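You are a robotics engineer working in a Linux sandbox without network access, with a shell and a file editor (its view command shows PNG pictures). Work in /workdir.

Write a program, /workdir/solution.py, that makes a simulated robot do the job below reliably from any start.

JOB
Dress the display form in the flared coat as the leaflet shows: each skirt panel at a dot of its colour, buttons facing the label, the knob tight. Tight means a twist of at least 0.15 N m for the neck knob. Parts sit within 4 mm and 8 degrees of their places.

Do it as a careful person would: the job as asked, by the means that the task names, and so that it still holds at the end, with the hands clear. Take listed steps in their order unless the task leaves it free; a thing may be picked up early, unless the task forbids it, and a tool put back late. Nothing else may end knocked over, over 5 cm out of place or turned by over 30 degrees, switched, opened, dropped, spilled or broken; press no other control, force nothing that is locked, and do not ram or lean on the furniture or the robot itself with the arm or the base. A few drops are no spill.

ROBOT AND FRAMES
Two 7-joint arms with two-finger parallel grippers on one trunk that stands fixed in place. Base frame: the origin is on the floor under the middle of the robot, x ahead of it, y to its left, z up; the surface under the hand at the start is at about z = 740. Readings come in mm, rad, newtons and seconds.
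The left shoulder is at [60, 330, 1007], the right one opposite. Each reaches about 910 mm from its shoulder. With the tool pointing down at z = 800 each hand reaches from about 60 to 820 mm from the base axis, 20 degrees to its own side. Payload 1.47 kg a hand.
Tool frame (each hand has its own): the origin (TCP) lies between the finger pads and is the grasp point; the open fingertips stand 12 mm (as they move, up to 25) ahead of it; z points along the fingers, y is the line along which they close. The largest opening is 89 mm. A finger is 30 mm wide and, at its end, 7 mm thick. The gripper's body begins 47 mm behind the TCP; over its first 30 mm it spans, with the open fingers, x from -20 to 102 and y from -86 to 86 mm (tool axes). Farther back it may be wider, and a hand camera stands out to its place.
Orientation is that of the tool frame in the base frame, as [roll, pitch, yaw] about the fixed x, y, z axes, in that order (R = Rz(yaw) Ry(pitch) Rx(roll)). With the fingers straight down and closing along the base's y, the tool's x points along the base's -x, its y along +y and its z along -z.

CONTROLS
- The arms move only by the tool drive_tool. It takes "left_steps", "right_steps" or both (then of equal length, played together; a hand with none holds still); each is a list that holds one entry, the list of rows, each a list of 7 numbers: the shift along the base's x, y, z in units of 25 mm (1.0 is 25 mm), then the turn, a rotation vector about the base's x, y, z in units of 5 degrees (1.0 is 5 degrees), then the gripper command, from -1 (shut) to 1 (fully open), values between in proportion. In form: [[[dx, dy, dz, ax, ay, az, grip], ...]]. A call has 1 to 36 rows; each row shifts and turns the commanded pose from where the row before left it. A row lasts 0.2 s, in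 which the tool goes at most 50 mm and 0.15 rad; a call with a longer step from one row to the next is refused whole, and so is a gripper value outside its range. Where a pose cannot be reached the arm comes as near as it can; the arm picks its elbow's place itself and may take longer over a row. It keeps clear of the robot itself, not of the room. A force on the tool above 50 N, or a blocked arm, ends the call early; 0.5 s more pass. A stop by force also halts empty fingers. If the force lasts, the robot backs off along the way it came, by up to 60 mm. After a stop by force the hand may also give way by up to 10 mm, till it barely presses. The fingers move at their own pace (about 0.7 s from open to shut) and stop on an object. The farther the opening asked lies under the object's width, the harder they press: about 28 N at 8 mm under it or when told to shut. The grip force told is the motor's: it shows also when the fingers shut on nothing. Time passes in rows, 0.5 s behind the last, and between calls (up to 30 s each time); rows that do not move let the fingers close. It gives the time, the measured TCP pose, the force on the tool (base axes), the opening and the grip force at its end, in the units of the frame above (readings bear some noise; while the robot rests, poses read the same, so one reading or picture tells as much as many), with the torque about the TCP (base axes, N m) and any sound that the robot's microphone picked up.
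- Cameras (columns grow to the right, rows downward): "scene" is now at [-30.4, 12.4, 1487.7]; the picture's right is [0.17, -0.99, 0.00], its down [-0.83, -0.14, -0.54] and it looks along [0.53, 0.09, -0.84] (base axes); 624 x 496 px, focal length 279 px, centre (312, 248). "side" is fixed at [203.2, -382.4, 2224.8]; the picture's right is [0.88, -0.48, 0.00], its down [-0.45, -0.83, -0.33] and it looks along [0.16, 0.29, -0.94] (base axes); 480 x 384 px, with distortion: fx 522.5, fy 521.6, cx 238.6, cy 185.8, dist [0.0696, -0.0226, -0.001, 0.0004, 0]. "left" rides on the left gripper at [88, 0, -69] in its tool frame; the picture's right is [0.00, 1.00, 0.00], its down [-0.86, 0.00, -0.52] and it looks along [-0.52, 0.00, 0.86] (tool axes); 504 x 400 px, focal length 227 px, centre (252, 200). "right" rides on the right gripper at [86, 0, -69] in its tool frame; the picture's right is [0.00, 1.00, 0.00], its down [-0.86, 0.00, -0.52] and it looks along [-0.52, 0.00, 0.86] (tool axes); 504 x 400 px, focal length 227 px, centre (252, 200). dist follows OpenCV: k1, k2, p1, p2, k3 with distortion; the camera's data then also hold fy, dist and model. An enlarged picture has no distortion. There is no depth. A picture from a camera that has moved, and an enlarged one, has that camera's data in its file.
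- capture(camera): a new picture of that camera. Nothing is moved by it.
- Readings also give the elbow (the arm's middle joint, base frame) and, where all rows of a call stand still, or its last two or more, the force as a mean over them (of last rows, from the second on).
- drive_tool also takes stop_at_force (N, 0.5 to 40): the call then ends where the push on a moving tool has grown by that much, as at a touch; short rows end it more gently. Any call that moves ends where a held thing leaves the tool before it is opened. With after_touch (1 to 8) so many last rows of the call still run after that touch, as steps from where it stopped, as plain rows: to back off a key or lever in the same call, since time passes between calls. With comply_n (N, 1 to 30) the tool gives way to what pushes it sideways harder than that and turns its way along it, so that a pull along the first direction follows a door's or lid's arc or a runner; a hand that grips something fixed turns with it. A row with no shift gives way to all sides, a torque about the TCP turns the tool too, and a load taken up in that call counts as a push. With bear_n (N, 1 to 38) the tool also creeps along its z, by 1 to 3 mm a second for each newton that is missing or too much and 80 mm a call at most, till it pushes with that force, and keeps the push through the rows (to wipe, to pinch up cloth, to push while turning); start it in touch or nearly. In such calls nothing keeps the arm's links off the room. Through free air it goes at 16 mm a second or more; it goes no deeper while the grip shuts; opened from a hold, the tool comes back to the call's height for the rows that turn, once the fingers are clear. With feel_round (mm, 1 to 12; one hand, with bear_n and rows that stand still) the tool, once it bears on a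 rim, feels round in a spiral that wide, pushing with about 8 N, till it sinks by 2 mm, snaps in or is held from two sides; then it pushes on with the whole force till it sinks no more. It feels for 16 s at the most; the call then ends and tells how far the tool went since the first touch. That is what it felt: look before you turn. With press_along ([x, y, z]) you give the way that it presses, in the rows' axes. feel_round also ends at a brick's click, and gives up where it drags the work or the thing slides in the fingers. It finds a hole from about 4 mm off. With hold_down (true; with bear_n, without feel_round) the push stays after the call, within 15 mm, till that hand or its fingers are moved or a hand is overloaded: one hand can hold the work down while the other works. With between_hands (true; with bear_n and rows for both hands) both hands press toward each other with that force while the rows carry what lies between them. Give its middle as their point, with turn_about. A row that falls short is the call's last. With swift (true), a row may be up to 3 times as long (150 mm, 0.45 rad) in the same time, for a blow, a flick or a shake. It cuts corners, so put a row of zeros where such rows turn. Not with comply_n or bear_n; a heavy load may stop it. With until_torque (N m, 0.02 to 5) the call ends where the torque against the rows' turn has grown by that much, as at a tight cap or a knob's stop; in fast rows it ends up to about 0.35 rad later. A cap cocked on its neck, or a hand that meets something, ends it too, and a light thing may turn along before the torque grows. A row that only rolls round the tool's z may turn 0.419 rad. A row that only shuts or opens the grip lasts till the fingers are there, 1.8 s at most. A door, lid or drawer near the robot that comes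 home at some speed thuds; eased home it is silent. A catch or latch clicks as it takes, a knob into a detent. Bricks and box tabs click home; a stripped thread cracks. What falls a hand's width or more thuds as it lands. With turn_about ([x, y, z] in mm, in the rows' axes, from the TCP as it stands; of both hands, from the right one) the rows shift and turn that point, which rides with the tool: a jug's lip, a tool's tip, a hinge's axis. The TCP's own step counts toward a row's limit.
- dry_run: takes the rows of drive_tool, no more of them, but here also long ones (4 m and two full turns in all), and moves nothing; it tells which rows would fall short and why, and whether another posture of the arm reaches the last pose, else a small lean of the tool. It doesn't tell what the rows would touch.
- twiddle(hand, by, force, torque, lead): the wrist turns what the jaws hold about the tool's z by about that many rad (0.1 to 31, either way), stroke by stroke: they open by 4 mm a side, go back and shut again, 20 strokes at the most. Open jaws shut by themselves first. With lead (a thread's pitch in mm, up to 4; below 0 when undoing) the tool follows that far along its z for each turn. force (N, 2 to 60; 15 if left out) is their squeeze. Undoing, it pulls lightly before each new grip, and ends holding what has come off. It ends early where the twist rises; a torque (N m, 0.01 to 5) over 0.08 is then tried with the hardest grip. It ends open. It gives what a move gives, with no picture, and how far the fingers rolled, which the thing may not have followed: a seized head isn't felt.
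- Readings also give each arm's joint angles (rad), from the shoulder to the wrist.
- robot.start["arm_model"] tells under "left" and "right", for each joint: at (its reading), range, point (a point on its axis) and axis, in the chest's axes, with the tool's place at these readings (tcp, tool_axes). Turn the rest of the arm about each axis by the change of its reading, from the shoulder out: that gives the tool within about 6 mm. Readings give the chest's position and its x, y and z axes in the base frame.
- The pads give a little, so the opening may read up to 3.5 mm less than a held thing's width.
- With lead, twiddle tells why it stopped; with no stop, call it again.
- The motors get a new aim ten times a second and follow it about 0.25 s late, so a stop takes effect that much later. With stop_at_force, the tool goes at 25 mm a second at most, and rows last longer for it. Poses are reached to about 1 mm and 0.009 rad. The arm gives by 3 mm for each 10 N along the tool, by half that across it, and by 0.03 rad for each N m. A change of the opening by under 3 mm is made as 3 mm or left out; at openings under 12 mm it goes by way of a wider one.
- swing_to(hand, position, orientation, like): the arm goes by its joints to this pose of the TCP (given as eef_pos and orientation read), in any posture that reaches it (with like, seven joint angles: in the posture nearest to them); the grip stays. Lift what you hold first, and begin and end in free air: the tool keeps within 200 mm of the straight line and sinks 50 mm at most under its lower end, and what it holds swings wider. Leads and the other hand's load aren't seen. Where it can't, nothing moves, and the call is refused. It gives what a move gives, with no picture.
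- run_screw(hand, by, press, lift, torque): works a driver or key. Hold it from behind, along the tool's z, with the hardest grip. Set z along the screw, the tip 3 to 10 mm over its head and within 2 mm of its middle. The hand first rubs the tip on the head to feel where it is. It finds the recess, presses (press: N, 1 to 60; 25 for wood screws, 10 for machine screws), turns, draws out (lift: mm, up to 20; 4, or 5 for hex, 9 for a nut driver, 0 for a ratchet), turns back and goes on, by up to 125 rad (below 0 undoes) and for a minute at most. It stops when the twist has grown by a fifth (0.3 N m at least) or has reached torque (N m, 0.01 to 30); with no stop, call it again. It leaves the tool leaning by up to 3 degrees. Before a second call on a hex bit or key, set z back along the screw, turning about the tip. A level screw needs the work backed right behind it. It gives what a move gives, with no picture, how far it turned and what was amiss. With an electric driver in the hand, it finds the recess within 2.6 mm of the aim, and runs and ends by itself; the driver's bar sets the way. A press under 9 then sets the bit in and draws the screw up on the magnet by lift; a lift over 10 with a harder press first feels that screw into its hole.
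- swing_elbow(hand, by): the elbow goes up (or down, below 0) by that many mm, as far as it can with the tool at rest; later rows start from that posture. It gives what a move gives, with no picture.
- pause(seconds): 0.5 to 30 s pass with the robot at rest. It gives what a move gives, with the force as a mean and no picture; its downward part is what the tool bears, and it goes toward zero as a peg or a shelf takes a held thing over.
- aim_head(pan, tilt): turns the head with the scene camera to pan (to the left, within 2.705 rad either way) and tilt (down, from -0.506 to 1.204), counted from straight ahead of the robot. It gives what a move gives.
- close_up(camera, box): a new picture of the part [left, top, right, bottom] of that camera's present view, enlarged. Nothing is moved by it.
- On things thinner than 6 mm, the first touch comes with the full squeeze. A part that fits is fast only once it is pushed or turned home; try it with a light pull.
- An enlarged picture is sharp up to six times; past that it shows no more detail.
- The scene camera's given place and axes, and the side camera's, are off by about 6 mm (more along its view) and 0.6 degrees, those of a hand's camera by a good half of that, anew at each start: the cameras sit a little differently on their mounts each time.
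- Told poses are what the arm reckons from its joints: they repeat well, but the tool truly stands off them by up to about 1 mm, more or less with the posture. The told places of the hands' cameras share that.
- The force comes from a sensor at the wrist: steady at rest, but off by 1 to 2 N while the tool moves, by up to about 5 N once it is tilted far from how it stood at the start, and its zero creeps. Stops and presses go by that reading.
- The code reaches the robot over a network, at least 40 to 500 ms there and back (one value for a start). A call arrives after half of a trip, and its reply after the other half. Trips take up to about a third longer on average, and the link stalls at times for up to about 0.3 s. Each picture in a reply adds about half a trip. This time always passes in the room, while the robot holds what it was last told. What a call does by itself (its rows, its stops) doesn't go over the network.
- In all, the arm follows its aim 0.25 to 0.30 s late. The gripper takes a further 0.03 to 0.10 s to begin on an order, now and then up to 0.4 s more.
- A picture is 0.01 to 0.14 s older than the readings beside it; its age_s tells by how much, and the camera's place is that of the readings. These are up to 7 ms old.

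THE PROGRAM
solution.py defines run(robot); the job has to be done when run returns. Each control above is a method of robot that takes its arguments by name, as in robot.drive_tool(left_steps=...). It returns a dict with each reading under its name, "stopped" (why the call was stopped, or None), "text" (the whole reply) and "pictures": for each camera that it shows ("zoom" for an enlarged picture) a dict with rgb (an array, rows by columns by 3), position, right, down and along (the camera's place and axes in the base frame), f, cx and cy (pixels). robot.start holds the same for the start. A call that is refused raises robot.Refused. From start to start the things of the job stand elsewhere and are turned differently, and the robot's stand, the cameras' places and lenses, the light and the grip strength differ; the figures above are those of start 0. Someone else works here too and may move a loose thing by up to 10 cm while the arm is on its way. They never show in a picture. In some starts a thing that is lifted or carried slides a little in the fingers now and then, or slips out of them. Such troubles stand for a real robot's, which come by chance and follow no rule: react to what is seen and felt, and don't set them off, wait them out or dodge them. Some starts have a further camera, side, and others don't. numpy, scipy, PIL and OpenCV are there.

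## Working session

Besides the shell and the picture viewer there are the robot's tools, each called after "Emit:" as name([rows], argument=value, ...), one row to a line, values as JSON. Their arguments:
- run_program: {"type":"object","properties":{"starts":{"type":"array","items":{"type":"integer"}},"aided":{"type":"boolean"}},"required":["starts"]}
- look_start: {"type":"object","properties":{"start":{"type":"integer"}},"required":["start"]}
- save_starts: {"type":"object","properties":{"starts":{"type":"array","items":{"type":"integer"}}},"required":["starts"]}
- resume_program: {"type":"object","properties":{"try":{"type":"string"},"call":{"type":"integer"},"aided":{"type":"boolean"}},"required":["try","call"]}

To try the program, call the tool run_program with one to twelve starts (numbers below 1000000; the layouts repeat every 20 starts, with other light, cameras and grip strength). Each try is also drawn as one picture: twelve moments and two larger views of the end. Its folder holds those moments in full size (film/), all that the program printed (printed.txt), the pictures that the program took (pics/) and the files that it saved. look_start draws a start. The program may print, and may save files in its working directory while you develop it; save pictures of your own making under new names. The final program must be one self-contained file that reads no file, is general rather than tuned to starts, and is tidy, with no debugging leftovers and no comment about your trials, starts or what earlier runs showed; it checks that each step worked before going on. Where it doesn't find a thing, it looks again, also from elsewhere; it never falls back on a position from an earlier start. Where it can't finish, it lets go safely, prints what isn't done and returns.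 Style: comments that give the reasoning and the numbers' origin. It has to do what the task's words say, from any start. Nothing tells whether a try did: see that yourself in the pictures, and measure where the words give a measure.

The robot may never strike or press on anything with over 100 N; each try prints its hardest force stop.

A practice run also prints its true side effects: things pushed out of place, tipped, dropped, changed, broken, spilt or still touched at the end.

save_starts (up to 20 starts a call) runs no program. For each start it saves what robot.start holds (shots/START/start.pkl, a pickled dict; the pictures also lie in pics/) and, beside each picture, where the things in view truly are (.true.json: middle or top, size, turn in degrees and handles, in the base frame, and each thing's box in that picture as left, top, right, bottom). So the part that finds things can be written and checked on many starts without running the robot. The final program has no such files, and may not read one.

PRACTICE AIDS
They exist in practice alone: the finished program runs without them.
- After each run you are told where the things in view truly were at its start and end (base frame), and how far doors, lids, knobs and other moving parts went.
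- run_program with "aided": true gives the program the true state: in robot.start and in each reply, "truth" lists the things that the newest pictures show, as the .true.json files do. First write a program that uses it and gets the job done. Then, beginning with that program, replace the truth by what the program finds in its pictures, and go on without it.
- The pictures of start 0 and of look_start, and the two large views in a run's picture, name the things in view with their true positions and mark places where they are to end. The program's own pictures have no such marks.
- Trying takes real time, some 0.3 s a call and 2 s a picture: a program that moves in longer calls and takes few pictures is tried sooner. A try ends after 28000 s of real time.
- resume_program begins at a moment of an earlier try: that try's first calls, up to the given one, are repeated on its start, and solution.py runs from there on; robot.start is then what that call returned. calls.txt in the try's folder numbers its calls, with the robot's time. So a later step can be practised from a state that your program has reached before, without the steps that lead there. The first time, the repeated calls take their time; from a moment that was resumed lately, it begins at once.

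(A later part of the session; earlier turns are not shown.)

```bash
cd /workdir && cat src/g_job.py
```

```text
# ---------------------------------------------------------------------------------------------
# Handling
# ---------------------------------------------------------------------------------------------

# A place in the coat: the pose T in the axes of the thing that bears it.
Seat = namedtuple("Seat", "base T")

# The way out of a seat, in its axes: first to just above the pin, post or slot, then to free air.
WAYS = {**dict.fromkeys(PANELS.values(), ((0, 0, 12), (22, 0, 32))), BELT: ((0, 0, 132), (0, 0, 155)),
        BODICE: ((0, 0, 120), (0, 0, 142)), SLEEVE: ((0, 0, 24), (25, 0, 44)), COLLAR: ((0, 0, 21), (0, 0, 58)),
        DISC: ((0, 0, 20), (0, 0, 45)), KNOB: ((0, 0, 12), (0, 0, 35))}
# A panel is offered with its hem 5 mm out, so that the tab lands first and the hem then swings in.
OFFERS = dict.fromkeys(PANELS.values(), turn(Y, -2.5 * DEG))
IN_HAND = (2.0, 0.8, 2.0, 0.04, 0.1, 0.04)      # between the pads a thing can slide and pivot
NUDGED = (0.7, 0.7, 0.4, 0.002, 0.002, 0.004)   # the form from one picture to the next
PITCH = 1.0         # of the stud's thread
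TIGHT = 0.24        # N m: the 0.15 asked for, with room for the sensor's error; the form's weight holds more


class Astray(Failed):
    """A thing is not where it was thought to be."""

    def __init__(self, thing):
        super().__init__(f"the {thing.kind.name} has gone astray")
        self.thing = thing


def misfit(kind, T, goal):
    """How far a thing at T is from the goal: mm at its origin or its middle, and the angle."""
    d = inv(goal) @ T
    points = np.array([np.zeros(3), kind.middle])
    angle = np.arccos(np.clip(d[2, 2], -1, 1)) if kind.period == 0 else np.linalg.norm(rotvec(d))
    return np.linalg.norm(apply(d, points) - points, axis=1).max(), angle


class Dresser:
    def __init__(self, robot):
        self.rig = Rig(robot)
        self.world = World(self.rig)
        self.grip, self.missed = None, []       # the grip in use, and those that have failed

    # --- looking

    def views(self, arm, points, margin=15.0):
        """Pictures of these points from the hand's camera and, unless the arm hides them, the head's."""
        w = self.world
        eye = w.scene_camera.T[:3, 3]
        free = w.blockers()[-1].shape.hides(points, eye).mean() < 0.7
        return [w.photo(camera, points, margin) for camera in ([arm, None] if free else [arm])]

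    def refit(self, thing, views, sigma, frame, guesses=(), good=0.8):
        """Fits a thing where it should be, and if that is poor, from other guesses (poses in frame's axes)."""
        links = [k for view in views for k in view.links] + (thing.carrier.links if thing.carrier else [])

        def restore(T, poses):
            for link, link_pose in zip(links, poses):
                link.T = link_pose
            thing.put(T, thing.carrier)

        start, first, best = thing.T, [k.T for k in links], (-1,)
        for guess in (None, np.eye(4), *guesses):
            restore(start if guess is None else frame @ guess @ inv(frame) @ start, first)
            thing.loosen(sigma, frame)
            if guess is not None:
                slide(views[0], thing, thing.own[0], 10)
                thing.own[0].prior = thing.own[0].T
                for view in views[1:]:
                    slide(view, thing, view.links[0], 6)
            best = max(best, (self.world.merit(thing, views, 3), thing.T, [k.T for k in links]), key=lambda b: b[0])
            if best[0] > good:
                break
        restore(*best[1:])
        if thing.kind is BODICE:        # only the colour of the placket tells its front from its back
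            front = sum(self.world.colour_share(thing, view) for view in views)
            thing.put(best[1] @ turn(Z, np.pi), thing.carrier)
            if sum(self.world.colour_share(thing, view) for view in views) < front + 0.08:
                thing.put(best[1], thing.carrier)
        return best[0]

    def check_hold(self, arm, thing, views=None):
        """Makes sure that the hand still holds the thing and, given pictures, measures how."""
        if arm.width < arm.order + 3:
            raise Astray(thing)
        if views:
            pivots = [turn(Y, a * DEG) for a in (10, -10, 20, -20, 32, -32, 45, -45)]
            if self.refit(thing, views, IN_HAND, arm.tool @ shift(z=20), pivots) < 0.5:
                raise Failed(f"the {thing.kind.name} is not to be made out in the hand")
            self.note_load(arm, thing)

    @staticmethod
    def note_load(arm, thing):
        points = apply(inv(arm.tool) @ thing.T, thing.kind.hull)
        arm.load = np.column_stack([points, np.full(len(points), 2.0)])

    def measure_coat(self, views, *also, but=None):
        """Fits the form with all that is on it, together with these things, which the caller has loosened.
        What the cameras' places are off by then drops out of the one's pose relative to the other."""
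        form = self.world.form
        coat = [t for t in self.world.things if t.rides(form) and t not in (*also, but)]
        start = form.T
        for doubt in (2.5, 8, 25):
            form.loosen(np.multiply(NUDGED, np.array([doubt / 2.5] * 2 + [1, 1, 1, doubt / 2.5]) ** 1.5), form.T)
            if doubt > 10:
                slide(views[-1], form, form.own[0], doubt)
            pairs = [(view, t) for t in coat + list(also) for view in views]
            shares, counts = np.array(fit(pairs, min(doubt, 6))[:len(views) * len(coat)]).T
            if shares @ counts > 0.6 * counts.sum() > 20:
                return
        form.put(start)
        raise Astray(form)

    # --- where things are taken and left

    @staticmethod
    def targets(kind, seats):
        stops = []
        for seat in seats:
            for T in variants(kind, seat.T):
                offer = OFFERS.get(kind, np.eye(4))
                way = [seat.base.T @ T @ shift(*p) @ offer for p in WAYS[kind]]
                stops.append(Stop(seat.base.T @ T @ offer, way, None, Seat(seat.base, T)))
        return stops

    @staticmethod
    def sources(thing):
        stops = []
        for T in variants(thing.kind, thing.T):
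            if thing.seat is None:
                way = [shift(z=45) @ T]
            else:
                seat = thing.seat.base.T @ thing.seat.T
                way = [pose(apply(seat, p), T[:3, :3]) for p in WAYS[thing.kind]]
            stops.append(Stop(T, way, thing))
        return stops

    # --- the moves

    def reach(self, station):
        """Goes to a thing, looks once more, and brings the open fingers round it. Tells whether they are."""
        w, arm, grip, stop = self.world, station.arm, station.grip, station.stop
        thing = stop.thing
        thing.put(stop.T, thing.carrier)
        w.park(arm.other)
        arm.grip(grip.opening)
        arm.swing(station.q_back, w.obstacles())
        views = self.views(arm, thing.corners)
        level = thing.seat is None and w.beyond_mat(thing.middle) < -thing.kind.radius
        if thing is w.form:
            self.measure_coat(views)
        elif self.refit(thing, views, RESTING if level else TIPPED, pose(thing.middle)) < 0.6:
            raise Astray(thing)
        if max(misfit(thing.kind, thing.T, stop.T) / np.array([4, 4 * DEG])) > 1:
            return False
        if thing.kind.period == 0:
            thing.put(pose(thing.T[:3, 3], axes(thing.T[:3, 2], stop.T[:3, 0])), thing.carrier)
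        tool = thing.T @ grip.T
        if arm.move(tool @ shift(z=-15), stop_at_force=6) and not arm.move(tool, speed=10, stop_at_force=3):
            arm.move(arm.tool @ shift(z=-0.7))
        if gap(arm.tool, tool)[0] < 3:
            return True
        self.missed.append(id(grip.T))
        arm.move(tool @ station.back)
        return False

    def take(self, station):
        """Grips a thing and lifts it clear. Tells whether it holds it."""
        arm, grip, stop, thing = station.arm, station.grip, station.stop, station.stop.thing
        if not self.reach(station):
            return False
        if not -4 < arm.grip(grip.width - 9) - grip.width < 2:
            self.missed.append(id(grip.T))
            self.release(station, thing, thing.carrier)
            return False
        lift = [T @ inv(stop.T) @ arm.tool for T in stop.way]
        thing.put(arm.tool @ inv(grip.T), arm)
        self.grip, thing.seat = grip, None
        self.note_load(arm, thing)
        arm.move(lift[0], speed=25, stop_at_force=20)
        self.check_hold(arm, thing)
        if lift[1:]:
            arm.move(*lift[1:], speed=70)
        return True

    @staticmethod
    def release(station, thing, carrier=None):
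        arm = station.arm
        thing.put(thing.T, carrier)
        arm.load = np.zeros((0, 4))
        arm.grip(station.grip.opening)
        arm.move(arm.aim @ station.back, speed=50)

    def sight(self, arm, thing, seat):
        """Measures the held thing and its seat in the same pictures. Gives the tool's pose in the thing's axes."""
        goal = seat.base.T @ seat.T
        self.check_hold(arm, thing)
        views = self.views(arm, np.vstack([thing.corners, apply(goal @ inv(thing.T), thing.corners)]), 25)
        self.check_hold(arm, thing, views)
        if seat.base is not self.world.form:
            seat.base.loosen(SETTLED)
        self.measure_coat(views, thing.loosen(np.multiply(IN_HAND, 0.5), arm.tool @ shift(z=20)))
        return inv(thing.T) @ arm.tool

    def insert(self, station, thing):
        """Brings a held thing over its seat, lines it up by sight and lowers it. Tells whether it is home."""
        arm, seat, kind = station.arm, station.stop.tag, thing.kind
        offer, (hover, outside) = OFFERS.get(kind, np.eye(4)), WAYS[kind]

        def at(*offset):
            return seat.base.T @ seat.T @ shift(*offset) @ offer

        arm.swing(station.q_out, self.world.obstacles())
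        hold = self.sight(arm, thing, seat)
        if max(gap(hold, station.grip.T) / np.array([6, 8 * DEG])) > 1:
            return False
        for _ in range(3):
            arm.move(at(*hover) @ hold, speed=50, stop_at_force=5)
            for _ in range(4):
                hold = self.sight(arm, thing, seat)
                miss = inv(at(*hover)) @ thing.T
                if np.linalg.norm(miss[:2, 3]) < 1.0 and misfit(kind, miss, np.eye(4))[1] < 1.2 * DEG:
                    break
                arm.move(at(*hover) @ hold, speed=15)
            # Slowly till it has entered; the stop at a touch comes 0.25 s late.
            entered = max(0.7, hover[2] - 35)
            if arm.move(at(*hover) @ hold, at(0, 0, entered) @ hold, speed=6, stop_at_force=3) and entered > 1:
                if arm.move(at(0, 0, 8) @ hold, speed=20, stop_at_force=5):
                    arm.move(at(0, 0, 0.7) @ hold, speed=6, stop_at_force=3)
            hold = self.sight(arm, thing, seat)
            height = (inv(at()) @ thing.T)[2, 3]
            if kind is KNOB:
                return height < hover[2] - 3 and np.linalg.norm((inv(at()) @ thing.T)[:2, 3]) < 2
            if 2.5 < height < hover[2] - 9:      # it has entered, and only rubs
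                arm.move(shift(z=0.7 - height) @ arm.tool, speed=12, stop_at_force=9)
                hold = self.sight(arm, thing, seat)
            if max(misfit(kind, thing.T, at()) / np.array([3, 6 * DEG])) < 1:
                return True
            arm.move(shift(z=at(*hover)[2, 3] - thing.T[2, 3]) @ arm.tool, speed=25, stop_at_force=12)
            hold = self.sight(arm, thing, seat)
        arm.move(at(*outside) @ hold, speed=50, stop_at_force=8)
        return False

    def lay_down(self, station, thing):
        arm, stop = station.arm, station.stop
        arm.swing(station.q_out, self.world.obstacles())
        self.check_hold(arm, thing, self.views(arm, thing.corners))
        hold = inv(thing.T) @ arm.tool
        if max(gap(hold, station.grip.T) / np.array([6, 8 * DEG])) < 1:
            arm.move(shift(z=6) @ stop.T @ hold, stop_at_force=6)
            arm.move(shift(z=-2) @ stop.T @ hold, speed=8, stop_at_force=3)
            self.check_hold(arm, thing)
            self.release(station, thing)

    def screw(self, station, knob):
        """Turns the knob, which is between the fingers, down the stud. It is tight once the wrist has
        felt the twist rise with the knob on the disc; higher up, that means that it has caught askew."""
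        arm, form, tight = station.arm, self.world.form, False
        knob.put(knob.T, form)
        for _ in range(8):
            start = arm.tool[2, 3]
            stopped = self.rig.call("twiddle", hand=arm.name, by=31, lead=PITCH, torque=TIGHT)["stopped"]
            arm.aim, arm.order, arm.load = arm.tool, arm.width, np.zeros((0, 4))
            knob.put(shift(z=arm.tool[2, 3] - start) @ knob.T, form)
            self.inspect(arm, knob)
            height = (inv(form.T @ knob.seat.T) @ knob.T)[2, 3]
            if stopped and "twist" in stopped:
                tight = height < 2
                if tight:
                    break
                self.rig.call("twiddle", hand=arm.name, by=-2 * np.pi, lead=-PITCH, force=40)
                arm.aim, arm.order = arm.tool, arm.width
                arm.grip(station.grip.opening)
            centred = pose(apply(knob.T, (0, 0, station.grip.T[2, 3])), axes(-Z, arm.tool[:3, 0]))
            arm.move(centred, speed=10, stop_at_force=5)
        self.release(station, knob, form)
        knob.sits = self.inspect(arm, knob) and tight

    def off_seat(self, thing, views):
        """Measures a thing on the form. Gives the share that it uses of the 4 mm and 8 degrees allowed."""
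        self.measure_coat(views, but=thing)
        seat, start = thing.seat.base.T @ thing.seat.T, thing.T
        # A free fit can slide along the line of sight, onto the edges beside the thing's own. It counts
        # only where it explains the pictures better than a fit that stays near the seat.
        thing.put(seat, thing.carrier)
        merit, near = self.world.merit(thing.loosen((0.7, 0.012), seat), views, 1.2), thing.T
        thing.put(start, thing.carrier)
        free = self.refit(thing, views, (1.5, 0.03), start, [inv(start) @ seat], good=1)
        if max(merit, free) < 0.5:
            raise Astray(thing)
        if merit > free - 0.03:
            thing.put(near, thing.carrier)
        thing.loosen(SETTLED, thing.T)
        return max(misfit(thing.kind, thing.T, thing.seat.base.T @ thing.seat.T) / np.array([4, 8 * DEG]))

    def inspect(self, arm, thing):
        return self.off_seat(thing, self.views(arm, thing.corners, 25)) < 0.75

    def review(self, kinds):
        """Looks at the coat from both sides and from the front, since the hand may have pushed one part
        while it set the next. A part that no picture shows well keeps its last measure."""
        w, views = self.world, []
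        things = [t for t in w.things if t.kind in kinds and t.sits]
        corners = np.vstack([t.corners for t in things])
        for arm in w.arms:
            w.park(arm.other)
            directions = [heading(arm.side * a * DEG, e * DEG) for a in (90, 110, 135, 160) for e in (55, 40)]
            if w.vantage(arm, corners.mean(0), 280, directions) is not None:
                views.append(w.photo(arm, corners, 20))
        w.park(w.arms[-1])
        views.append(w.photo(None, corners, 20))
        self.measure_coat(views)
        for thing in things:
            good = [view for view in views if len(view.outline(thing)[0]) > 30]
            thing.sits = not good or self.off_seat(thing, good) < 0.9

    def move_form(self, angle, position):
        """Turns the form by the angle and brings it to the position. It weighs 1.3 kg, and hangs by its
        post just clear of the mat meanwhile, in as many strokes as the wrist needs."""
        w, form = self.world, self.world.form
        for _ in range(8):
            start, planner = form.T, Planner(w, FORM)
            if abs(angle) < 3 * DEG and np.linalg.norm((position - start[:3, 3])[:2]) < 4:
                return
            for share in (1, 0.67, 0.5, 0.34, 0.2):
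                way = [pose(t * (position - start[:3, 3]) * [1, 1, 0] + 4 * Z) @ start @ turn(Z, t * angle)
                       for t in np.linspace(0, share, int(abs(share * angle) / (15 * DEG)) + 2)]
                stops, obstacles = [Stop(start, way, form)], w.obstacles(but=form)
                stations = [s for arm in w.arms for grip in self.grips(FORM) for s in planner.stations(arm, grip, stops)
                            if arm.follow(s.q_out, [way[-1] @ grip.T @ s.back], obstacles, Arm.REST) is not None]
                if stations:
                    break
            else:
                raise Failed("the form's post is out of reach")
            station = min(stations, key=lambda s: s.cost + s.grip.cost)
            if self.take(station):
                arm = station.arm
                arm.move(shift(z=start[2, 3] - form.T[2, 3] - 2.5) @ arm.tool, speed=8, stop_at_force=15)
                self.release(station, form)
                form.put(pose((*form.T[:2, 3], start[2, 3])) @ turn(Z, yaw_of(form.T)))
                self.measure_coat(self.views(arm, form.corners))
            angle -= share * angle + wrap(yaw_of(form.T) - yaw_of(start) - share * angle)
        raise Failed("the form cannot be turned")
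```

```bash
cd /workdir && cat src/h_job.py; cat dev/dbg.py dev/rec.py dev/t10.py dev/off.py dev/mk.sh dev/ed.py dev/sim.py dev/show.py
```

```text
# ---------------------------------------------------------------------------------------------
# The job
# ---------------------------------------------------------------------------------------------

KIT = {PANELS[RED]: 5, PANELS[PALE]: 5, BELT: 1, BODICE: 1, SLEEVE: 2, COLLAR: 1, DISC: 1, KNOB: 1}
# The leaflet's order. The coat is looked over after each stage, while its parts can still be set right.
STAGES = [(PANELS[RED],), tuple(PANELS.values()), (BELT, BODICE, SLEEVE), (SLEEVE, COLLAR, DISC, KNOB)]
HANDY = 6.0         # a plan that costs more is weighed against turning the form or laying the thing elsewhere


def pin_seat(form, face):
    return Seat(form, turn(Z, face * FACE) @ shift(19.5, 0, WAIST))


class Job(Dresser):
    def __init__(self, robot):
        super().__init__(robot)
        self.home = None        # where the form is to stand
        self.direct = True      # whether what is in the hand was taken up to go straight to its seat

    def grips(self, kind):
        """A grip that has failed is tried less readily."""
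        return [grip._replace(cost=grip.cost + 1.5 * self.missed.count(id(grip.T))) for grip in GRIPS[kind]]

    def seats(self, kind):
        """Each part lies on the one before: 2 mm of tabs, 12 of belt, the bodice's 82.8 to the shoulders
        and 99.8 to the top of the neck, 8.9 of disc."""
        w = self.world
        if kind in PANELS.values():
            return [pin_seat(w.form, face) for face in w.faces[kind.main]]
        if kind is SLEEVE:
            return [Seat(w.of(BODICE)[0], turn(Z, side * np.pi / 2) @ shift(30, 0, 82.8)) for side in (1, -1)]
        if kind is COLLAR:
            return [Seat(w.of(BODICE)[0], shift(z=82.8))]
        return [Seat(w.form, shift(z=WAIST + {BELT: 2, BODICE: 14, DISC: 113.8, KNOB: 122.7}[kind]))]

    def free(self, kind):
        """The seats for this kind that nothing sits in yet."""
        taken = [t.seat.T[:3, 3] for t in self.world.of(kind) if t.sits]
        return [seat for seat in self.seats(kind) if not any(np.allclose(seat.T[:3, 3], p) for p in taken)]

    def loose(self, kind):
        """Where each thing of this kind that is still to go on can be taken. One that hangs badly comes first."""
        things = [t for t in self.world.of(kind) if not t.sits]
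        return [self.sources(t) for t in [t for t in things if t.seat] or things]

    def better_turn(self, kind, cost):
        """A turn of the form after which the next panel costs clearly less than now, or None. Of those,
        the one that brings most open faces within easy reach, and if it can, the label back to the front."""
        w, form = self.world, self.world.form
        start, things, costs, options = form.T, w.things, {}, []
        form.put(self.home)
        w.things = [t for t in things if t.carrier is not form]     # each face's cost, as if it were bare
        for panel in PANELS.values():
            planner, sources = Planner(w, panel), sum(self.loose(panel), [])
            faces = [self.targets(panel, [pin_seat(form, k)]) for k in range(10)]
            plans = [planner.transfer(sources or face, face, GRIPS[panel]) for face in faces]
            costs[panel] = [plan.cost if plan else 99 for plan in plans]
        form.put(start)
        w.things = things
        for k in range(10):
            now, then = ([costs[panel][(round(yaw_of(seat.T) / FACE) + k) % 10] for seat in self.free(panel)]
                         for panel in (kind, PANELS[PALE]))
            angle = wrap(yaw_of(self.home) + k * FACE - yaw_of(start))
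            if abs(angle) > FACE / 2 and min(now) + 2 < cost:
                options.append((np.minimum(now, 10).sum() + 0.3 * np.minimum(then, 10).sum() + 0.3 * abs(angle) + 4 * (k > 0), angle))
        return min(options)[1] if options else None

    def free_spots(self, kind):
        """Spots on the mat, clear of everything, the nearest to the arms first."""
        w, chosen = self.world, []
        x, y = w.mat_half - kind.radius - 15
        spots = [apply(w.mat, (u, v, 0)) for u in np.linspace(-x, x, 5) for v in np.linspace(-y, y, 11)]
        others = [t.distance for t in w.things if not any(map(t.rides, w.arms))]
        spots = [p for p in spots if clearance(np.array([[*p + 20 * Z, kind.radius]]), others) > 20]
        for p in sorted(spots, key=lambda p: np.hypot(p[0] - 430, 0.5 * (abs(p[1]) - 120))):
            if len(chosen) < 4 and all(np.linalg.norm(p - c) > 110 for c in chosen):
                chosen.append(p)
        return chosen

    def places(self, kind, T):
        """Places to lay a thing down, now at T: the way up that it came in the kit, and else as it is."""
        chosen, stops = self.free_spots(kind), []
        lying = max(kind.rests, key=lambda rest: rest[2, :3] @ T[2, :3])
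        for rest in kind.rests[:1] + [lying] * (lying is not kind.rests[0]):
            for p in chosen:
                poses = [pose(p) @ turn(Z, a * DEG) @ rest for a in range(0, 360, 45)]
                around = [Stop(U, [shift(z=45) @ U]) for U in poses]
                stops += [around] if kind.period == 0 else [[stop] for stop in around]
        return stops

    def relay(self, planner, T, targets, first_leg):
        """The cheapest first leg to a place from which the thing can go to its seat, with the cost of both."""
        best = None
        for count, stops in enumerate(self.places(planner.kind, T)):
            first = first_leg(stops)
            second = first and planner.transfer(stops, targets, GRIPS[planner.kind])
            if second and (best is None or first.cost + second.cost + 2 < best.cost):
                best = first._replace(cost=first.cost + second.cost + 2)
            if best and best.cost < HANDY + count / 4:
                break
        return best

    def fetch(self, kind):
        """Takes up the next thing. The one that is hardest to bring goes first, while it has most choice."""
        planner, grips = Planner(self.world, kind), self.grips(kind)
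        targets, loose = self.targets(kind, self.free(kind)), self.loose(kind)
        plans = [plan for sources in loose if (plan := planner.transfer(sources, targets, grips))]
        plan = max((p for p in plans if p.cost < HANDY), key=lambda p: p.cost, default=None)
        if plan is None:
            plan = min(plans, key=lambda p: p.cost, default=None)
            cost = plan.cost if plan else 50
            if kind in PANELS.values() and (angle := self.better_turn(kind, cost)) is not None:
                return self.move_form(angle, self.home[:3, 3])
            other = self.relay(planner, loose[0][0].T, targets, lambda stops: planner.transfer(sum(loose, []), stops, grips))
            plan = other if other and other.cost < cost else plan
        if plan is None:
            raise Failed(f"there is no way to bring the {kind.name}")
        self.direct = plan.leave.stop.tag is not None
        thing = plan.take.stop.thing
        if kind is not KNOB or thing.seat is None:
            self.take(plan.take)
        elif self.reach(plan.take):
            self.screw(plan.take, thing)

    def deliver(self, thing):
        """Puts a held thing on the form or, if it cannot go there as it is held, lays it down."""
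        arm, kind, planner = thing.carrier, thing.kind, Planner(self.world, thing.kind)
        self.check_hold(arm, thing)
        self.check_hold(arm, thing, self.views(arm, thing.corners))
        grip, targets = self.grip._replace(T=inv(thing.T) @ arm.tool), self.targets(kind, self.free(kind))
        station = self.direct and planner.delivery(arm, grip, targets)
        if not station:
            station = self.relay(planner, thing.T, targets, lambda stops: planner.delivery(arm, grip, stops))
            if station is None:
                raise Failed(f"there is no place to lay down the {kind.name}")
            self.lay_down(station, thing)
        elif self.insert(station, thing):
            thing.seat = station.stop.tag
            if kind is KNOB:
                self.screw(station, thing)
            else:
                self.release(station, thing, self.world.form)
                thing.sits = self.inspect(arm, thing)

    # --- when something has gone wrong

    def held(self):
        return next((t for t in self.world.things if t.carrier in self.world.arms), None)

    def back_off(self, arm):
        """Draws a hand that is close to something back along its fingers."""
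        if arm.room(arm.q[None], self.world.obstacles())[0] < 15:
            arm.move(arm.tool @ shift(z=-50), speed=40, stop_at_force=10)

    def set_aside(self, thing):
        """Lowers what the hand holds onto a free spot till it touches, however it hangs, and lets go."""
        w, arm, kind = self.world, thing.carrier, thing.kind
        obstacles, options = w.obstacles(), []
        for spot in self.free_spots(kind):
            for yaw in range(0, 360, 45):
                low = pose(spot + (tip(arm.width) + 2) * Z, axes(-Z, heading(yaw * DEG)))
                if clearance(placed(hand_balls(OPEN), shift(z=5) @ low), obstacles) > 0:
                    high = shift(z=2 * kind.radius + 15) @ low
                    options += [(cost, q, low) for q, cost in arm.best_postures(high, obstacles, arm.q)
                                if arm.follow(q, [low], obstacles, arm.other.q) is not None]
        if not options:
            raise Failed(f"there is no room to put down the {kind.name}")
        _, q, low = min(options, key=lambda o: o[0])
        arm.swing(q, obstacles)
        arm.move(low, speed=15, stop_at_force=2.5)
        thing.put(thing.T)
        arm.load = np.zeros((0, 4))
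        arm.grip(arm.width + 25)
        arm.move(shift(z=2 * kind.radius) @ arm.tool, speed=50)

    def find_again(self, thing):
        """Someone has moved a thing, or it has slipped from the hand."""
        w, near = self.world, thing.middle
        if thing is w.form:
            return w.find_form_again()
        w.things.remove(thing)
        for arm in w.arms:
            if thing.carrier is arm:
                arm.load = np.zeros((0, 4))
                arm.grip(self.grip.opening)
            self.back_off(arm)
        if not w.search([thing.kind], near):
            w.things.append(thing)
            thing.put(thing.T)
            thing.sits = False
            raise Failed(f"the {thing.kind.name} is not to be found again")

    def persist(self, step, done, what):
        """Repeats a step till it is done, and makes good what goes wrong on the way."""
        troubles = 0
        for _ in range(40):
            if done():
                return
            try:
                step()
            except Astray as trouble:
                self.find_again(trouble.thing)
            except Failed as trouble:
                print(f"Trying again: {trouble}.")
                troubles += 1
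                if troubles > 5:
                    raise
                for arm in self.world.arms:
                    self.back_off(arm)
                if troubles % 2 == 0 and (thing := self.held()):
                    self.set_aside(thing)
                    self.find_again(thing)
        raise Failed(f"{what} does not come right")

    # --- the whole

    def fill(self, kind):
        self.persist(lambda: self.deliver(self.held()) if self.held() else self.fetch(kind),
                     lambda: not self.free(kind), f"the {kind.name}")

    def working_place(self):
        """The knob is turned with the fingers straight down, and so an arm reaches 640 mm from its shoulder.
        A form that stands farther off is brought nearer, if it can be, by less than 5 cm."""
        w, start = self.world, self.world.form.T
        rim = np.column_stack([ring(100, -8), np.zeros(32)])
        others = [t.distance for t in w.things if t is not w.form]

        def cost(step):
            reach = min(np.linalg.norm((start[:3, 3] + step - arm.shoulder)[:2]) for arm in w.arms)
            room, way = clearance(placed(rim, pose(step) @ start), others), np.linalg.norm(step)
            return (max(0, reach - 605) + 20 * max(0, reach - 636) + 0.5 * way + 20 * (way > 0)
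                    + 5 * max(0, way - 45) + 5 * max(0, 25 - room) + 1000 * (room < 3))

        return pose(min((d * heading(a * DEG) for d in range(0, 90, 3) for a in range(100, 261, 5)), key=cost)) @ start

    def work(self):
        w = self.world
        w.survey()
        self.home = self.working_place()
        for kinds in STAGES:
            if kinds[0] in (PANELS[RED], BELT):
                self.move_form(wrap(yaw_of(self.home) - yaw_of(w.form.T)), self.home[:3, 3])
            for _ in range(3):
                for kind in kinds:
                    self.fill(kind)
                try:
                    self.review(kinds)
                except Astray as trouble:
                    self.find_again(trouble.thing)
                if not any(map(self.free, kinds)):
                    break
            else:
                raise Failed("the parts do not stay in their places")

    def finish(self):
        """Puts down what is still held and takes the hands clear."""
        if thing := self.held():
            self.set_aside(thing)
        for arm in self.world.arms:
            self.back_off(arm)
            self.world.park(arm)


def run(robot):
    job = Job(robot)
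    for part in (job.work, job.finish):
        try:
            part()
        except (Failed, robot.Refused) as trouble:
            print(f"Given up: {trouble}.")
    counts = {kind.name: count - sum(t.sits for t in job.world.of(kind)) for kind, count in KIT.items()}
    left = ", ".join(f"{count} x {name}" for name, count in counts.items() if count)
    print(f"Not done: {left}." if left else "The form is dressed and the knob is tight.")
# dev hooks: overlays, checkpoints, timing
import os,glob
_n=[0]
def _draw(view,bodies):
    im=view.rgb.copy()
    for b,col in bodies:
        for u in view.outline(b,4)[1].round().astype(int):im[u[1],u[0]]=col
    return im
def _save(self,name,views,main):
    w=self.world;ims=[_draw(v,[(t,(0,255,255) if t in main else (0,255,0)) for t in w.things]) for v in views]
    W=np.zeros((500,sum(i.shape[1] for i in ims),3),np.uint8);x=0
    for i in ims:W[:i.shape[0],x:x+i.shape[1]]=i[:500];x+=i.shape[1]
    Image.fromarray(W).save(f'o{self.rig.robot.n:04d}_{name}.jpg',quality=88)
def _wrap(cls,name,after):
    f=getattr(cls,name)
    def g(self,*a,**k):
        r=f(self,*a,**k);after(self,r,*a,**k);return r
    setattr(cls,name,g)
def _p(self,*a):print(f'[{self.rig.robot.n} {self.rig.now["time"]:.0f}s]',*a,flush=True)
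def _tw(T):t=twist(T);t[3:]/=DEG;return t.round(1)
_refit=Dresser.refit
def refit(self,thing,views,*a,**k):
    T0=thing.T;r=_refit(self,thing,views,*a,**k)
    self._v=views
    if not getattr(self,'_rev',0) or r<.6:_p(self,'refit',thing.kind.name,round(r,2),len(views),'moved',_tw(inv(T0)@thing.T))
    if thing.carrier is None or r<.7:_save(self,'refit',views,[thing])
    return r
Dresser.refit=refit
def _sight(self,r,arm,thing,seat):
    _p(self,'  sight',_tw(inv(seat.base.T@seat.T)@thing.T),'F',arm.reading('contact_force').round(1),'w',arm.width);_save(self,'sight',self._v,[thing])
_wrap(Dresser,'sight',_sight)
def _insp(self,r,arm,thing):
    _p(self,'INSPECT',thing.kind.name,r,_tw(inv(thing.seat.base.T@thing.seat.T)@thing.T),'form',self.world.form.T[:3,3].round(1),round(yaw_of(self.world.form.T)/DEG,1));_save(self,'inspect',self._v,[thing])
_wrap(Dresser,'inspect',_insp)
def _take(self,r,st):
    g=st.grip;_p(self,'take',st.stop.thing.kind.name,st.arm.name,r,'cost',round(st.cost,1),'grip',[i for i,h in enumerate(GRIPS[st.stop.thing.kind]) if h.T is g.T],'w',st.arm.width,'F',st.arm.reading('contact_force').round(1))
_wrap(Dresser,'take',_take)
def _drive(self,r,*a,**k):
    if not r:print(f'[{self.rig.robot.n}]    stopped:',self.rig.now['stopped'],self.reading('contact_force').round(1),flush=True)
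_wrap(Arm,'drive',_drive)
KINDS={k.name:k for k in [FORM,*PANELS.values(),BELT,BODICE,SLEEVE,RACK,COLLAR,DISC,KNOB]}
def checkpoint(d,name=''):
    w=d.world;ix=lambda c:None if c is None else c.name if isinstance(c,Arm) else w.things.index(c)
    S=dict(things=[(t.kind.name,t.T,ix(t.carrier),t.seat and (ix(t.seat.base),t.seat.T)) for t in w.things],clutter=[c.__dict__ for c in w.clutter],
      w={k:getattr(w,k) for k in('table','mat','mat_half','casts','faces')},scene=w.scene_camera.prior,arms={a.name:(a.mount.T,a.order,a.load,a.aim) for a in w.arms},
      start=Recorder.pack(None,d.rig.robot.start),now={k:v for k,v in d.rig.now.items() if k!='pictures'},extra={k:v for k,v in d.__dict__.items() if isinstance(v,np.ndarray)})
    pickle.dump(S,open(f'ck{d.rig.robot.n:04d}.pkl','wb'));_p(d,'checkpoint',name,round(_time.time()-_T0))
def restore(robot,path):
    S=pickle.load(open(path,'rb'));st=S['start'];st['pictures']={k:{**p,'rgb':cv2.imdecode(p['rgb'],1)} for k,p in st['pictures'].items()}
    live=robot.start;robot.start=st;robot.n=int(path[-8:-4]);d=Job(robot);w=d.world;d.rig.now.update(S['now']);d.rig.now.update({k:v for k,v in live.items() if k!='pictures'})
    w.__dict__.update(S['w']);d.__dict__.update(S['extra']);w.scene_camera=Link(S['scene']);w.clutter=[]
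    for c in S['clutter']:s=Shape();s.__dict__.update(c);w.clutter.append(s)
    for a in w.arms:m,a.order,a.load,a.aim=S['arms'][a.name];a.mount=Link(m)
    w.things=[Thing(KINDS[k],T) for k,T,_,_ in S['things']];w.form=w.things[0]
    for t,(k,T,c,seat) in zip(w.things,S['things']):
        if c is not None:t.put(T,d.rig.arms[c] if isinstance(c,str) else w.things[c])
        if c==0:t.loosen(SETTLED,T)
        if seat:t.seat=Seat(w.things[seat[0]],seat[1]);t.sits=True
        if t.kind is RACK:t.shape=RACK.bulk
    return d
_T0=_time.time()

def _ck(self,r,*a):
    if not any(len(a.load) for a in self.world.arms):checkpoint(self)
_wrap(Job,'deliver',_ck)
_wrap(Job,'move_form',lambda self,r,a,p:_p(self,'FORM turned',round(a/DEG),self.world.form.T[:3,3].round(1),round(yaw_of(self.world.form.T)/DEG,1)))
_wrap(Job,'lay_down',lambda self,r,st,t:_p(self,'LAID',t.kind.name,t.middle.round(0),t.carrier))
_wrap(World,'survey',lambda self,r:print('survey',[(t.kind.name[:5],*t.middle.round(0).tolist()) for t in self.things if t.kind not in PANELS.values()],round(_time.time()-_T0)))
_fa=Job.find_again
def find_again(self,t):
    _p(self,'ASTRAY',t.kind.name,t.middle.round(0),t.carrier and getattr(t.carrier,'name','on form'));checkpoint(self);_fa(self,t)
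    n=self.world.things[-1];_p(self,'FOUND',n.kind.name,n.middle.round(0),'up',n.T[2,:3].round(2));checkpoint(self)
Job.find_again=find_again
_sw=Arm.swing
def swing(self,goal,obs):
    q=self.q;_sw(self,goal,obs)
    if len(self.load):print('   carried: strays(direct)',round(self.strays(q,goal)),'dq',np.abs(goal-q).sum().round(1))
Arm.swing=swing
def _off(self,r,thing,views):
    if getattr(self,'_rev',0):_p(self,'  review',thing.kind.name,round(r,2),_tw(inv(thing.seat.base.T@thing.seat.T)@thing.T),len(views))
_wrap(Dresser,'off_seat',_off)
_rv=Dresser.review
def review(self,kinds):
    self._rev=1
    try:_rv(self,kinds)
    finally:self._rev=0
    _save(self,'review',self._v,[]);checkpoint(self,'review')
Dresser.review=review
_call=Rig.call
def call(self,c,**k):
    r=_call(self,c,**k)
    if c=='twiddle':print(f'[{self.robot.n}] twiddle',k['by'],r['fingers rolled'],r['strokes'],r['stopped'],r[k['hand']+'_eef_pos'],flush=True)
    return r
Rig.call=call
_wrap(Job,'set_aside',lambda self,r,t:_p(self,'SET ASIDE',t.kind.name))
import pickle,time as _time
from PIL import Image
np.set_printoptions(precision=2,suppress=True,linewidth=170)
class Recorder:
    """logs every call so that a run can be replayed offline"""
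    def __init__(s,robot):
        s.r=robot;s.start=robot.start;s.Refused=robot.Refused;s.f=open('log.pkl','wb');pickle.dump(s.pack(robot.start),s.f);s.n=0
    def pack(s,r):
        r=dict(r);r['pictures']={k:{**p,'rgb':cv2.imencode('.png',p['rgb'])[1]} for k,p in r.get('pictures',{}).items()};return r
    def __getattr__(s,name):
        def f(**k):
            s.n+=1
            try:r=getattr(s.r,name)(**k)
            except s.Refused as e:
                s.n-=1;pickle.dump((name,k,str(e)),s.f);s.f.flush();raise
            pickle.dump((name,k,s.pack(r)),s.f);s.f.flush();return r
        return f
import builtins as _b
_tr=[]
def print(*a,**k):
    if not _tr:_tr.append(open('trace.txt','w'))
    _b.print(*a,file=_tr[0],flush=True);s=' '.join(map(str,a))
    if any(w in s for w in('Trying','Given','Not done','is dressed','ASTRAY','SET ASIDE')):_b.print(s[:110],flush=True)
_run=run
def run(robot):_run(Recorder(robot))
"""offline world from a checkpoint"""
import sys,subprocess,types,pickle,glob
sys.path.insert(0,'/workdir/dev')
src=''.join(open(f).read()+'\n\n' for f in sorted(glob.glob('/workdir/src/*.py')))+open('/workdir/dev/rec.py').read()+open('/workdir/dev/dbg.py').read()
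open('/tmp/all.py','w').write(src);exec(compile(src,'/tmp/all.py','exec'))
class Dummy:
    start={};Refused=KeyError
def ck(path):
    return restore(Dummy(),path if path[0]=='/' else '/workdir/runs/'+path)
#!/bin/bash
# mk.sh letters tail-file...
cd /workdir; L=$1; shift
: > solution.py
for f in src/*.py; do b=$(basename $f); if [[ $L == *${b:0:1}* ]]; then cat $f >> solution.py; printf '\n\n' >> solution.py; fi; done
cat "$@" >> solution.py
def sub(p,a,b):
    p='/workdir/'+p;s=open(p).read();assert s.count(a)==1,(p,s.count(a),a);open(p,'w').write(s.replace(a,b))
def cut(p,a,b,new):
    p='/workdir/'+p;s=open(p).read();i=s.index(a);j=s.index(b,i) if b else len(s);open(p,'w').write(s[:i]+new+s[j:])
A,B,C,D,E,F,G,H=['src/'+n+'.py' for n in 'a_geometry b_vision c_parts d_arm e_world f_plan g_job h_job'.split()]
# offline worlds from the saved truth
exec(open('/workdir/dev/tools.py').read());load_src(globals(),'ef')
import json,time
class Fake:
    def __init__(s,n):s.start=pickle.load(open(f'/workdir/shots/{n}/start.pkl','rb'))
def truth(n):
    T={}
    for f in glob.glob(f'/workdir/shots/{n}/pics/*.true.json'):
        for t in json.load(open(f))['things']:T[(t['name'],*t['centre'])]=t
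    return list(T.values())
def world(n):
    w=World(Rig(Fake(n)));tr=truth(n)
    P=np.array([t['centre'] for t in tr if 'panel' in t['name']]);F=np.array([round((P[:,0].min()+152-10)/50)*50+10,(P[:,1].min()+P[:,1].max())/2])
    w.mat=shift(F[0]-20,F[1],749);w.mat_half=np.array([178.5,438.5])
    w.form=Thing(FORM,shift(*F,765)@turn(Z,np.pi));w.things=[w.form];w.faces={RED:range(0,10,2),PALE:range(1,10,2)}
    for c,s in((RED,1),(PALE,-1)):
        for k in range(5):
            K=PANELS[c];R=K.rests[0];d=-apply(R,(0,0,0))[:2];yaw=s*np.pi/2-np.arctan2(d[1],d[0])
            w.things.append(Thing(K,shift(F[0]-152+66*k,F[1]+s*213,749)@turn(Z,yaw)@R))
    rack=Thing(RACK,shift(F[0]+60,F[1]+365,749));rack.shape=RACK.bulk;w.things+=[rack]+[Thing(SLEEVE,rack.T@h) for h in HOOKS]
    for t in tr:
        K={'waist belt':BELT,'coat bodice':BODICE,'stand collar':COLLAR,'neck disc':DISC}.get(t['name'])
        if K:
            c=t['centre'];T=shift(c[0],c[1],749)@turn(Z,(t['yaw']+(90 if K is BODICE else 0))*DEG)@K.rests[1 if t['tilt']>60 else 0]
            if t['tilt']<60:
                m=apply(T,K.middle);o=unit([w.beyond_mat(m+d)-w.beyond_mat(m) for d in np.eye(3)]);T=pose(m)@turn(np.cross(Z,o),t['tilt']*DEG)@pose(-m)@T
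            w.things.append(Thing(K,w.set_down(K,T)))
    w.clutter=[Shape().loft(ring(85,740,at=(F[0]+250,F[1]+430),n=12),ring(45,815,at=(F[0]+250,F[1]+430),n=12)),Shape().box(F[0]+200,F[0]+320,F[1]-300,F[1]+300,740,980)]
    return w,F
import sys;sys.path.insert(0,'/workdir/dev')
from replay import *
np.set_printoptions(precision=2,suppress=True,linewidth=200)
d,a,b=sys.argv[1],int(sys.argv[2]),int(sys.argv[3]);off=int(sys.argv[4]) if len(sys.argv)>4 else 0
C=[c for c in calls('/workdir/runs/'+d) if not isinstance(c[2],str)];ims=[]
for i,(n,k,r) in enumerate(C):
    i+=off
    if a<=i<=b and i>off:
        h=k.get('hand') or ('left' if 'left_steps' in k else 'right')
        if h+'_eef_pos' in r and n not in('capture','close_up'):
            rows=np.array(k.get(h+'_steps',[[[0]*7]]))[0]
            print(i,n,h,len(rows),rows[:,:3].sum(0)*25,round((rows[-1,6]+1)*44.5,1),'->',np.array(r[h+'_eef_pos']),'F',np.array(r[h+'_contact_force']),'T',np.array(r[h+'_wrist_torque']),'w',r[h+'_width'],r[h+'_grasp_force'],r['stopped'] or '',*([r['text'][:400]] if n=='twiddle' else []))
        else:
            print(i,n,k.get('camera'))
            for p in r['pictures'].values():cv2.imwrite(f'/tmp/c{i}.png',cv2.imdecode(p['rgb'],1)[...,::-1])
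```

```bash
cd /workdir && grep -n "belt" runs/024_start57/trace.txt | head -30; sed -n '/take belt/,$p' runs/024_start57/trace.txt | head -50; ls runs/024_start57 | grep -E "o04[0-7]"
```

```text
1:survey [('form', 660.0, 10.0, 885.0), ('belt', 694.0, -401.0, 755.0), ('colla', 477.0, -86.0, 755.0), ('neck ', 615.0, -406.0, 753.0), ('knob', 775.0, -347.0, 763.0), ('sleev', 719.0, 374.0, 808.0), ('bodic', 657.0, 413.0, 798.0), ('sleev', 719.0, 405.0, 815.0), ('sleev', 719.0, 342.0, 815.0)] 334
163:[421 855s] refit belt 0.77 2 moved [-1.6 -0.5 -1.6  0.3 -0.7  1. ]
164:[425 866s] take belt right True cost 0.0 grip [2] w 58.0 F [0.8 0.1 0.2]
165:[427 866s] refit belt 0.96 2 moved [ 1.3  0.2  0.7 -0.8  0.6  1. ]
167:[431 873s] refit belt 0.95 2 moved [-0.1 -0.  -0.3  0.3  0.2 -0.2]
169:[434 876s] refit belt 0.96 2 moved [ 0.1 -0.  -0.1 -0.1 -0.2  0.3]
171:[437 879s] refit belt 0.95 2 moved [ 0.  -0.  -0.1 -0.1  0.1  0.1]
174:[441 892s] refit belt 0.97 2 moved [ 0.  -0.  -0.   0.  -0.  -0.1]
177:[444 896s] refit belt 0.99 2 moved [-0.  -0.  -0.1  0.2  0.1 -0. ]
179:[447 902s] refit belt 0.97 2 moved [ 0.  -0.1 -0.1  0.2  0.   0.2]
181:[450 904s] refit belt 0.95 2 moved [ 0.  -0.   0.  -0.1 -0.  -0. ]
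184:[454 917s] refit belt 0.98 2 moved [ 0.  -0.  -0.   0.1 -0.  -0.1]
187:[457 921s] refit belt 0.99 2 moved [-0.   0.  -0.   0.3  0.  -0.1]
189:[460 927s] refit belt 0.96 2 moved [-0.  -0.  -0.1  0.2  0.2  0.3]
191:[463 930s] refit belt 0.95 2 moved [ 0.  -0.  -0.1 -0.1  0.  -0.2]
194:[467 942s] refit belt 0.99 2 moved [-0.  -0.  -0.   0.1  0.  -0.2]
197:[470 946s] refit belt 0.96 2 moved [ 0.  -0.  -0.  -0.   0.1  0. ]
199:[473 952s] refit belt 0.96 2 moved [ 0.  -0.  -0.   0.1  0.   0.3]
201:[476 955s] refit belt 0.97 2 moved [ 0.  -0.   0.1  0.1  0.1 -0.4]
203:[480 961s] refit belt 0.94 2 moved [-0.  -0.1 -0.1 -0.1  0.1 -0.1]
205:[483 964s] refit belt 0.97 2 moved [ 0.1 -0.  -0.  -0.1 -0.1  0.3]
208:[487 977s] refit belt 0.98 2 moved [ 0.  -0.  -0.   0.2 -0.  -0.1]
211:[490 981s] refit belt 0.97 2 moved [ 0.  -0.  -0.1  0.  -0.   0.1]
213:[493 987s] refit belt 0.95 2 moved [ 0.  -0.1 -0.   0.2 -0.1  0. ]
215:[496 990s] refit belt 0.97 2 moved [ 0.  -0.  -0.1  0.   0.1 -0.1]
217:[499 993s] refit belt 0.97 2 moved [ 0.  -0.  -0.  -0.1  0.   0.1]
219:[502 996s] refit belt 0.97 2 moved [ 0.3  0.  -0.1 -0.   0.  -0.1]
221:[505 999s] refit belt 0.97 2 moved [ 0.2  0.  -0.1 -0.1  0.1 -0. ]
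224:[510 1012s] refit belt 0.98 2 moved [ 0.   0.  -0.   0.2 -0.  -0.2]
227:[513 1016s] refit belt 0.98 2 moved [-0.  -0.  -0.1  0.1  0.   0. ]
[425 866s] take belt right True cost 0.0 grip [2] w 58.0 F [0.8 0.1 0.2]
[427 866s] refit belt 0.96 2 moved [ 1.3  0.2  0.7 -0.8  0.6  1. ]
   carried: strays(direct) 12 dq 2.5
[431 873s] refit belt 0.95 2 moved [-0.1 -0.  -0.3  0.3  0.2 -0.2]
[431 873s]   sight [ -0.4   0.  155.6   0.3   0.3  -0.4] F [1.4 0.  0.4] w 58.0
[434 876s] refit belt 0.96 2 moved [ 0.1 -0.  -0.1 -0.1 -0.2  0.3]
[434 876s]   sight [  1.4   1.5 131.1  -0.3  -0.2   0.1] F [ 0.9 -0.6  0.7] w 58.0
[437 879s] refit belt 0.95 2 moved [ 0.  -0.  -0.1 -0.1  0.1  0.1]
[437 879s]   sight [ -0.1   0.1 131.9  -0.4  -0.2   0.2] F [ 0.9 -0.5  0.6] w 58.0
[439]    stopped: stopped in row 14 (right hand): the force on the tool changed by as much as was asked; the commanded pose now lies on the row's line, as far along as the tool got [ 0.8 -0.6  1.6]
[441 892s] refit belt 0.97 2 moved [ 0.  -0.  -0.   0.  -0.  -0.1]
[441 892s]   sight [ 0.7  0.2 47.9  0.  -0.1  0.1] F [ 0.8 -0.6  1.6] w 58.0
[442]    stopped: stopped in row 5 (right hand): the force on the tool changed by as much as was asked; the commanded pose now lies on the row's line, as far along as the tool got [-0.3 -1.1  1. ]
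[444 896s] refit belt 0.99 2 moved [-0.  -0.  -0.1  0.2  0.1 -0. ]
[444 896s]   sight [ 0.9  0.6 48.1  0.3 -0.  -0. ] F [-0.3 -1.1  1. ] w 58.0
[447 902s] refit belt 0.97 2 moved [ 0.  -0.1 -0.1  0.2  0.   0.2]
[447 902s]   sight [ -0.3  -0.  131.2   0.2   0.2   0.2] F [ 0.9 -0.6  0.9] w 58.0
[450 904s] refit belt 0.95 2 moved [ 0.  -0.   0.  -0.1 -0.  -0. ]
[450 904s]   sight [ -0.   -0.3 131.8  -0.5   0.2  -0.4] F [ 1.2 -0.6  0.5] w 58.0
[452]    stopped: stopped in row 15 (right hand): the force on the tool changed by as much as was asked; the commanded pose now lies on the row's line, as far along as the tool got [-0.2 -1.7  1.7]
[454 917s] refit belt 0.98 2 moved [ 0.  -0.  -0.   0.1 -0.  -0.1]
[454 917s]   sight [ 0.5 -0.3 48.  -0.6  0.1 -0.5] F [-0.2 -1.7  1.7] w 58.0
[455]    stopped: stopped in row 5 (right hand): the force on the tool changed by as much as was asked; the commanded pose now lies on the row's line, as far along as the tool got [-0.2 -0.7  1.3]
[457 921s] refit belt 0.99 2 moved [-0.   0.  -0.   0.3  0.  -0.1]
[457 921s]   sight [ 0.8 -0.  48.1 -0.2  0.  -0.2] F [-0.2 -0.7  1.3] w 58.0
[460 927s] refit belt 0.96 2 moved [-0.  -0.  -0.1  0.2  0.2  0.3]
[460 927s]   sight [ -0.   -0.7 131.5  -0.2   0.2   0.2] F [ 1.1 -0.7  0.9] w 58.0
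[463 930s] refit belt 0.95 2 moved [ 0.  -0.  -0.1 -0.1  0.  -0.2]
[463 930s]   sight [ -0.   -0.7 131.3  -0.3   0.2  -0.1] F [ 1.3 -0.7  0.7] w 58.0
[465]    stopped: stopped in row 14 (right hand): the force on the tool changed by as much as was asked; the commanded pose now lies on the row's line, as far along as the tool got [0.9 0.1 1. ]
[467 942s] refit belt 0.99 2 moved [-0.  -0.  -0.   0.1  0.  -0.2]
[467 942s]   sight [-0.  -0.6 47.9 -0.3  0.3 -0.3] F [0.9 0.1 1. ] w 58.0
[468]    stopped: stopped in row 5 (right hand): the force on the tool changed by as much as was asked; the commanded pose now lies on the row's line, as far along as the tool got [ 0.4 -1.   1.5]
[470 946s] refit belt 0.96 2 moved [ 0.  -0.  -0.  -0.   0.1  0. ]
[470 946s]   sight [ 0.6 -0.6 48.  -0.4  0.1 -0.1] F [ 0.4 -1.   1.5] w 58.0
[473 952s] refit belt 0.96 2 moved [ 0.  -0.  -0.   0.1  0.   0.3]
[473 952s]   sight [ -0.5  -1.  131.   -0.3   0.3   0.2] F [ 1.8 -0.3  0.5] w 58.0
[476 955s] refit belt 0.97 2 moved [ 0.  -0.   0.1  0.1  0.1 -0.4]
   carried: strays(direct) 0 dq 0.2
[480 961s] refit belt 0.94 2 moved [-0.  -0.1 -0.1 -0.1  0.1 -0.1]
[480 961s]   sight [ -0.4   0.8 155.2  -0.1   0.2   0. ] F [ 1.5 -0.7  0.9] w 58.0
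[483 964s] refit belt 0.97 2 moved [ 0.1 -0.  -0.  -0.1 -0.1  0.3]
[483 964s]   sight [  0.1   0.8 132.3  -0.2   0.1   0.4] F [ 1.  -0.7  1. ] w 58.0
[485]    stopped: stopped in row 14 (right hand): the force on the tool changed by as much as was asked; the commanded pose now lies on the row's line, as far along as the tool got [ 0.2 -1.3  1.5]
[487 977s] refit belt 0.98 2 moved [ 0.  -0.  -0.   0.2 -0.  -0.1]
[487 977s]   sight [-0.   1.1 47.4 -0.1  0.  -0.5] F [ 0.2 -1.3  1.5] w 58.0
[488]    stopped: stopped in row 5 (right hand): the force on the tool changed by as much as was asked; the commanded pose now lies on the row's line, as far along as the tool got [ 0.5 -0.8  1.2]
[490 981s] refit belt 0.97 2 moved [ 0.  -0.  -0.1  0.  -0.   0.1]
[490 981s]   sight [ 0.6  1.4 47.4 -0.  -0.4 -0.3] F [ 0.5 -0.8  1.2] w 58.0
[493 987s] refit belt 0.95 2 moved [ 0.  -0.1 -0.   0.2 -0.1  0. ]
o0400_review.jpg
o0421_refit.jpg
o0431_sight.jpg
o0434_sight.jpg
o0437_sight.jpg
o0441_sight.jpg
o0444_sight.jpg
o0447_sight.jpg
o0450_sight.jpg
o0454_sight.jpg
o0457_sight.jpg
o0460_sight.jpg
o0463_sight.jpg
o0467_sight.jpg
o0470_sight.jpg
o0473_sight.jpg
```

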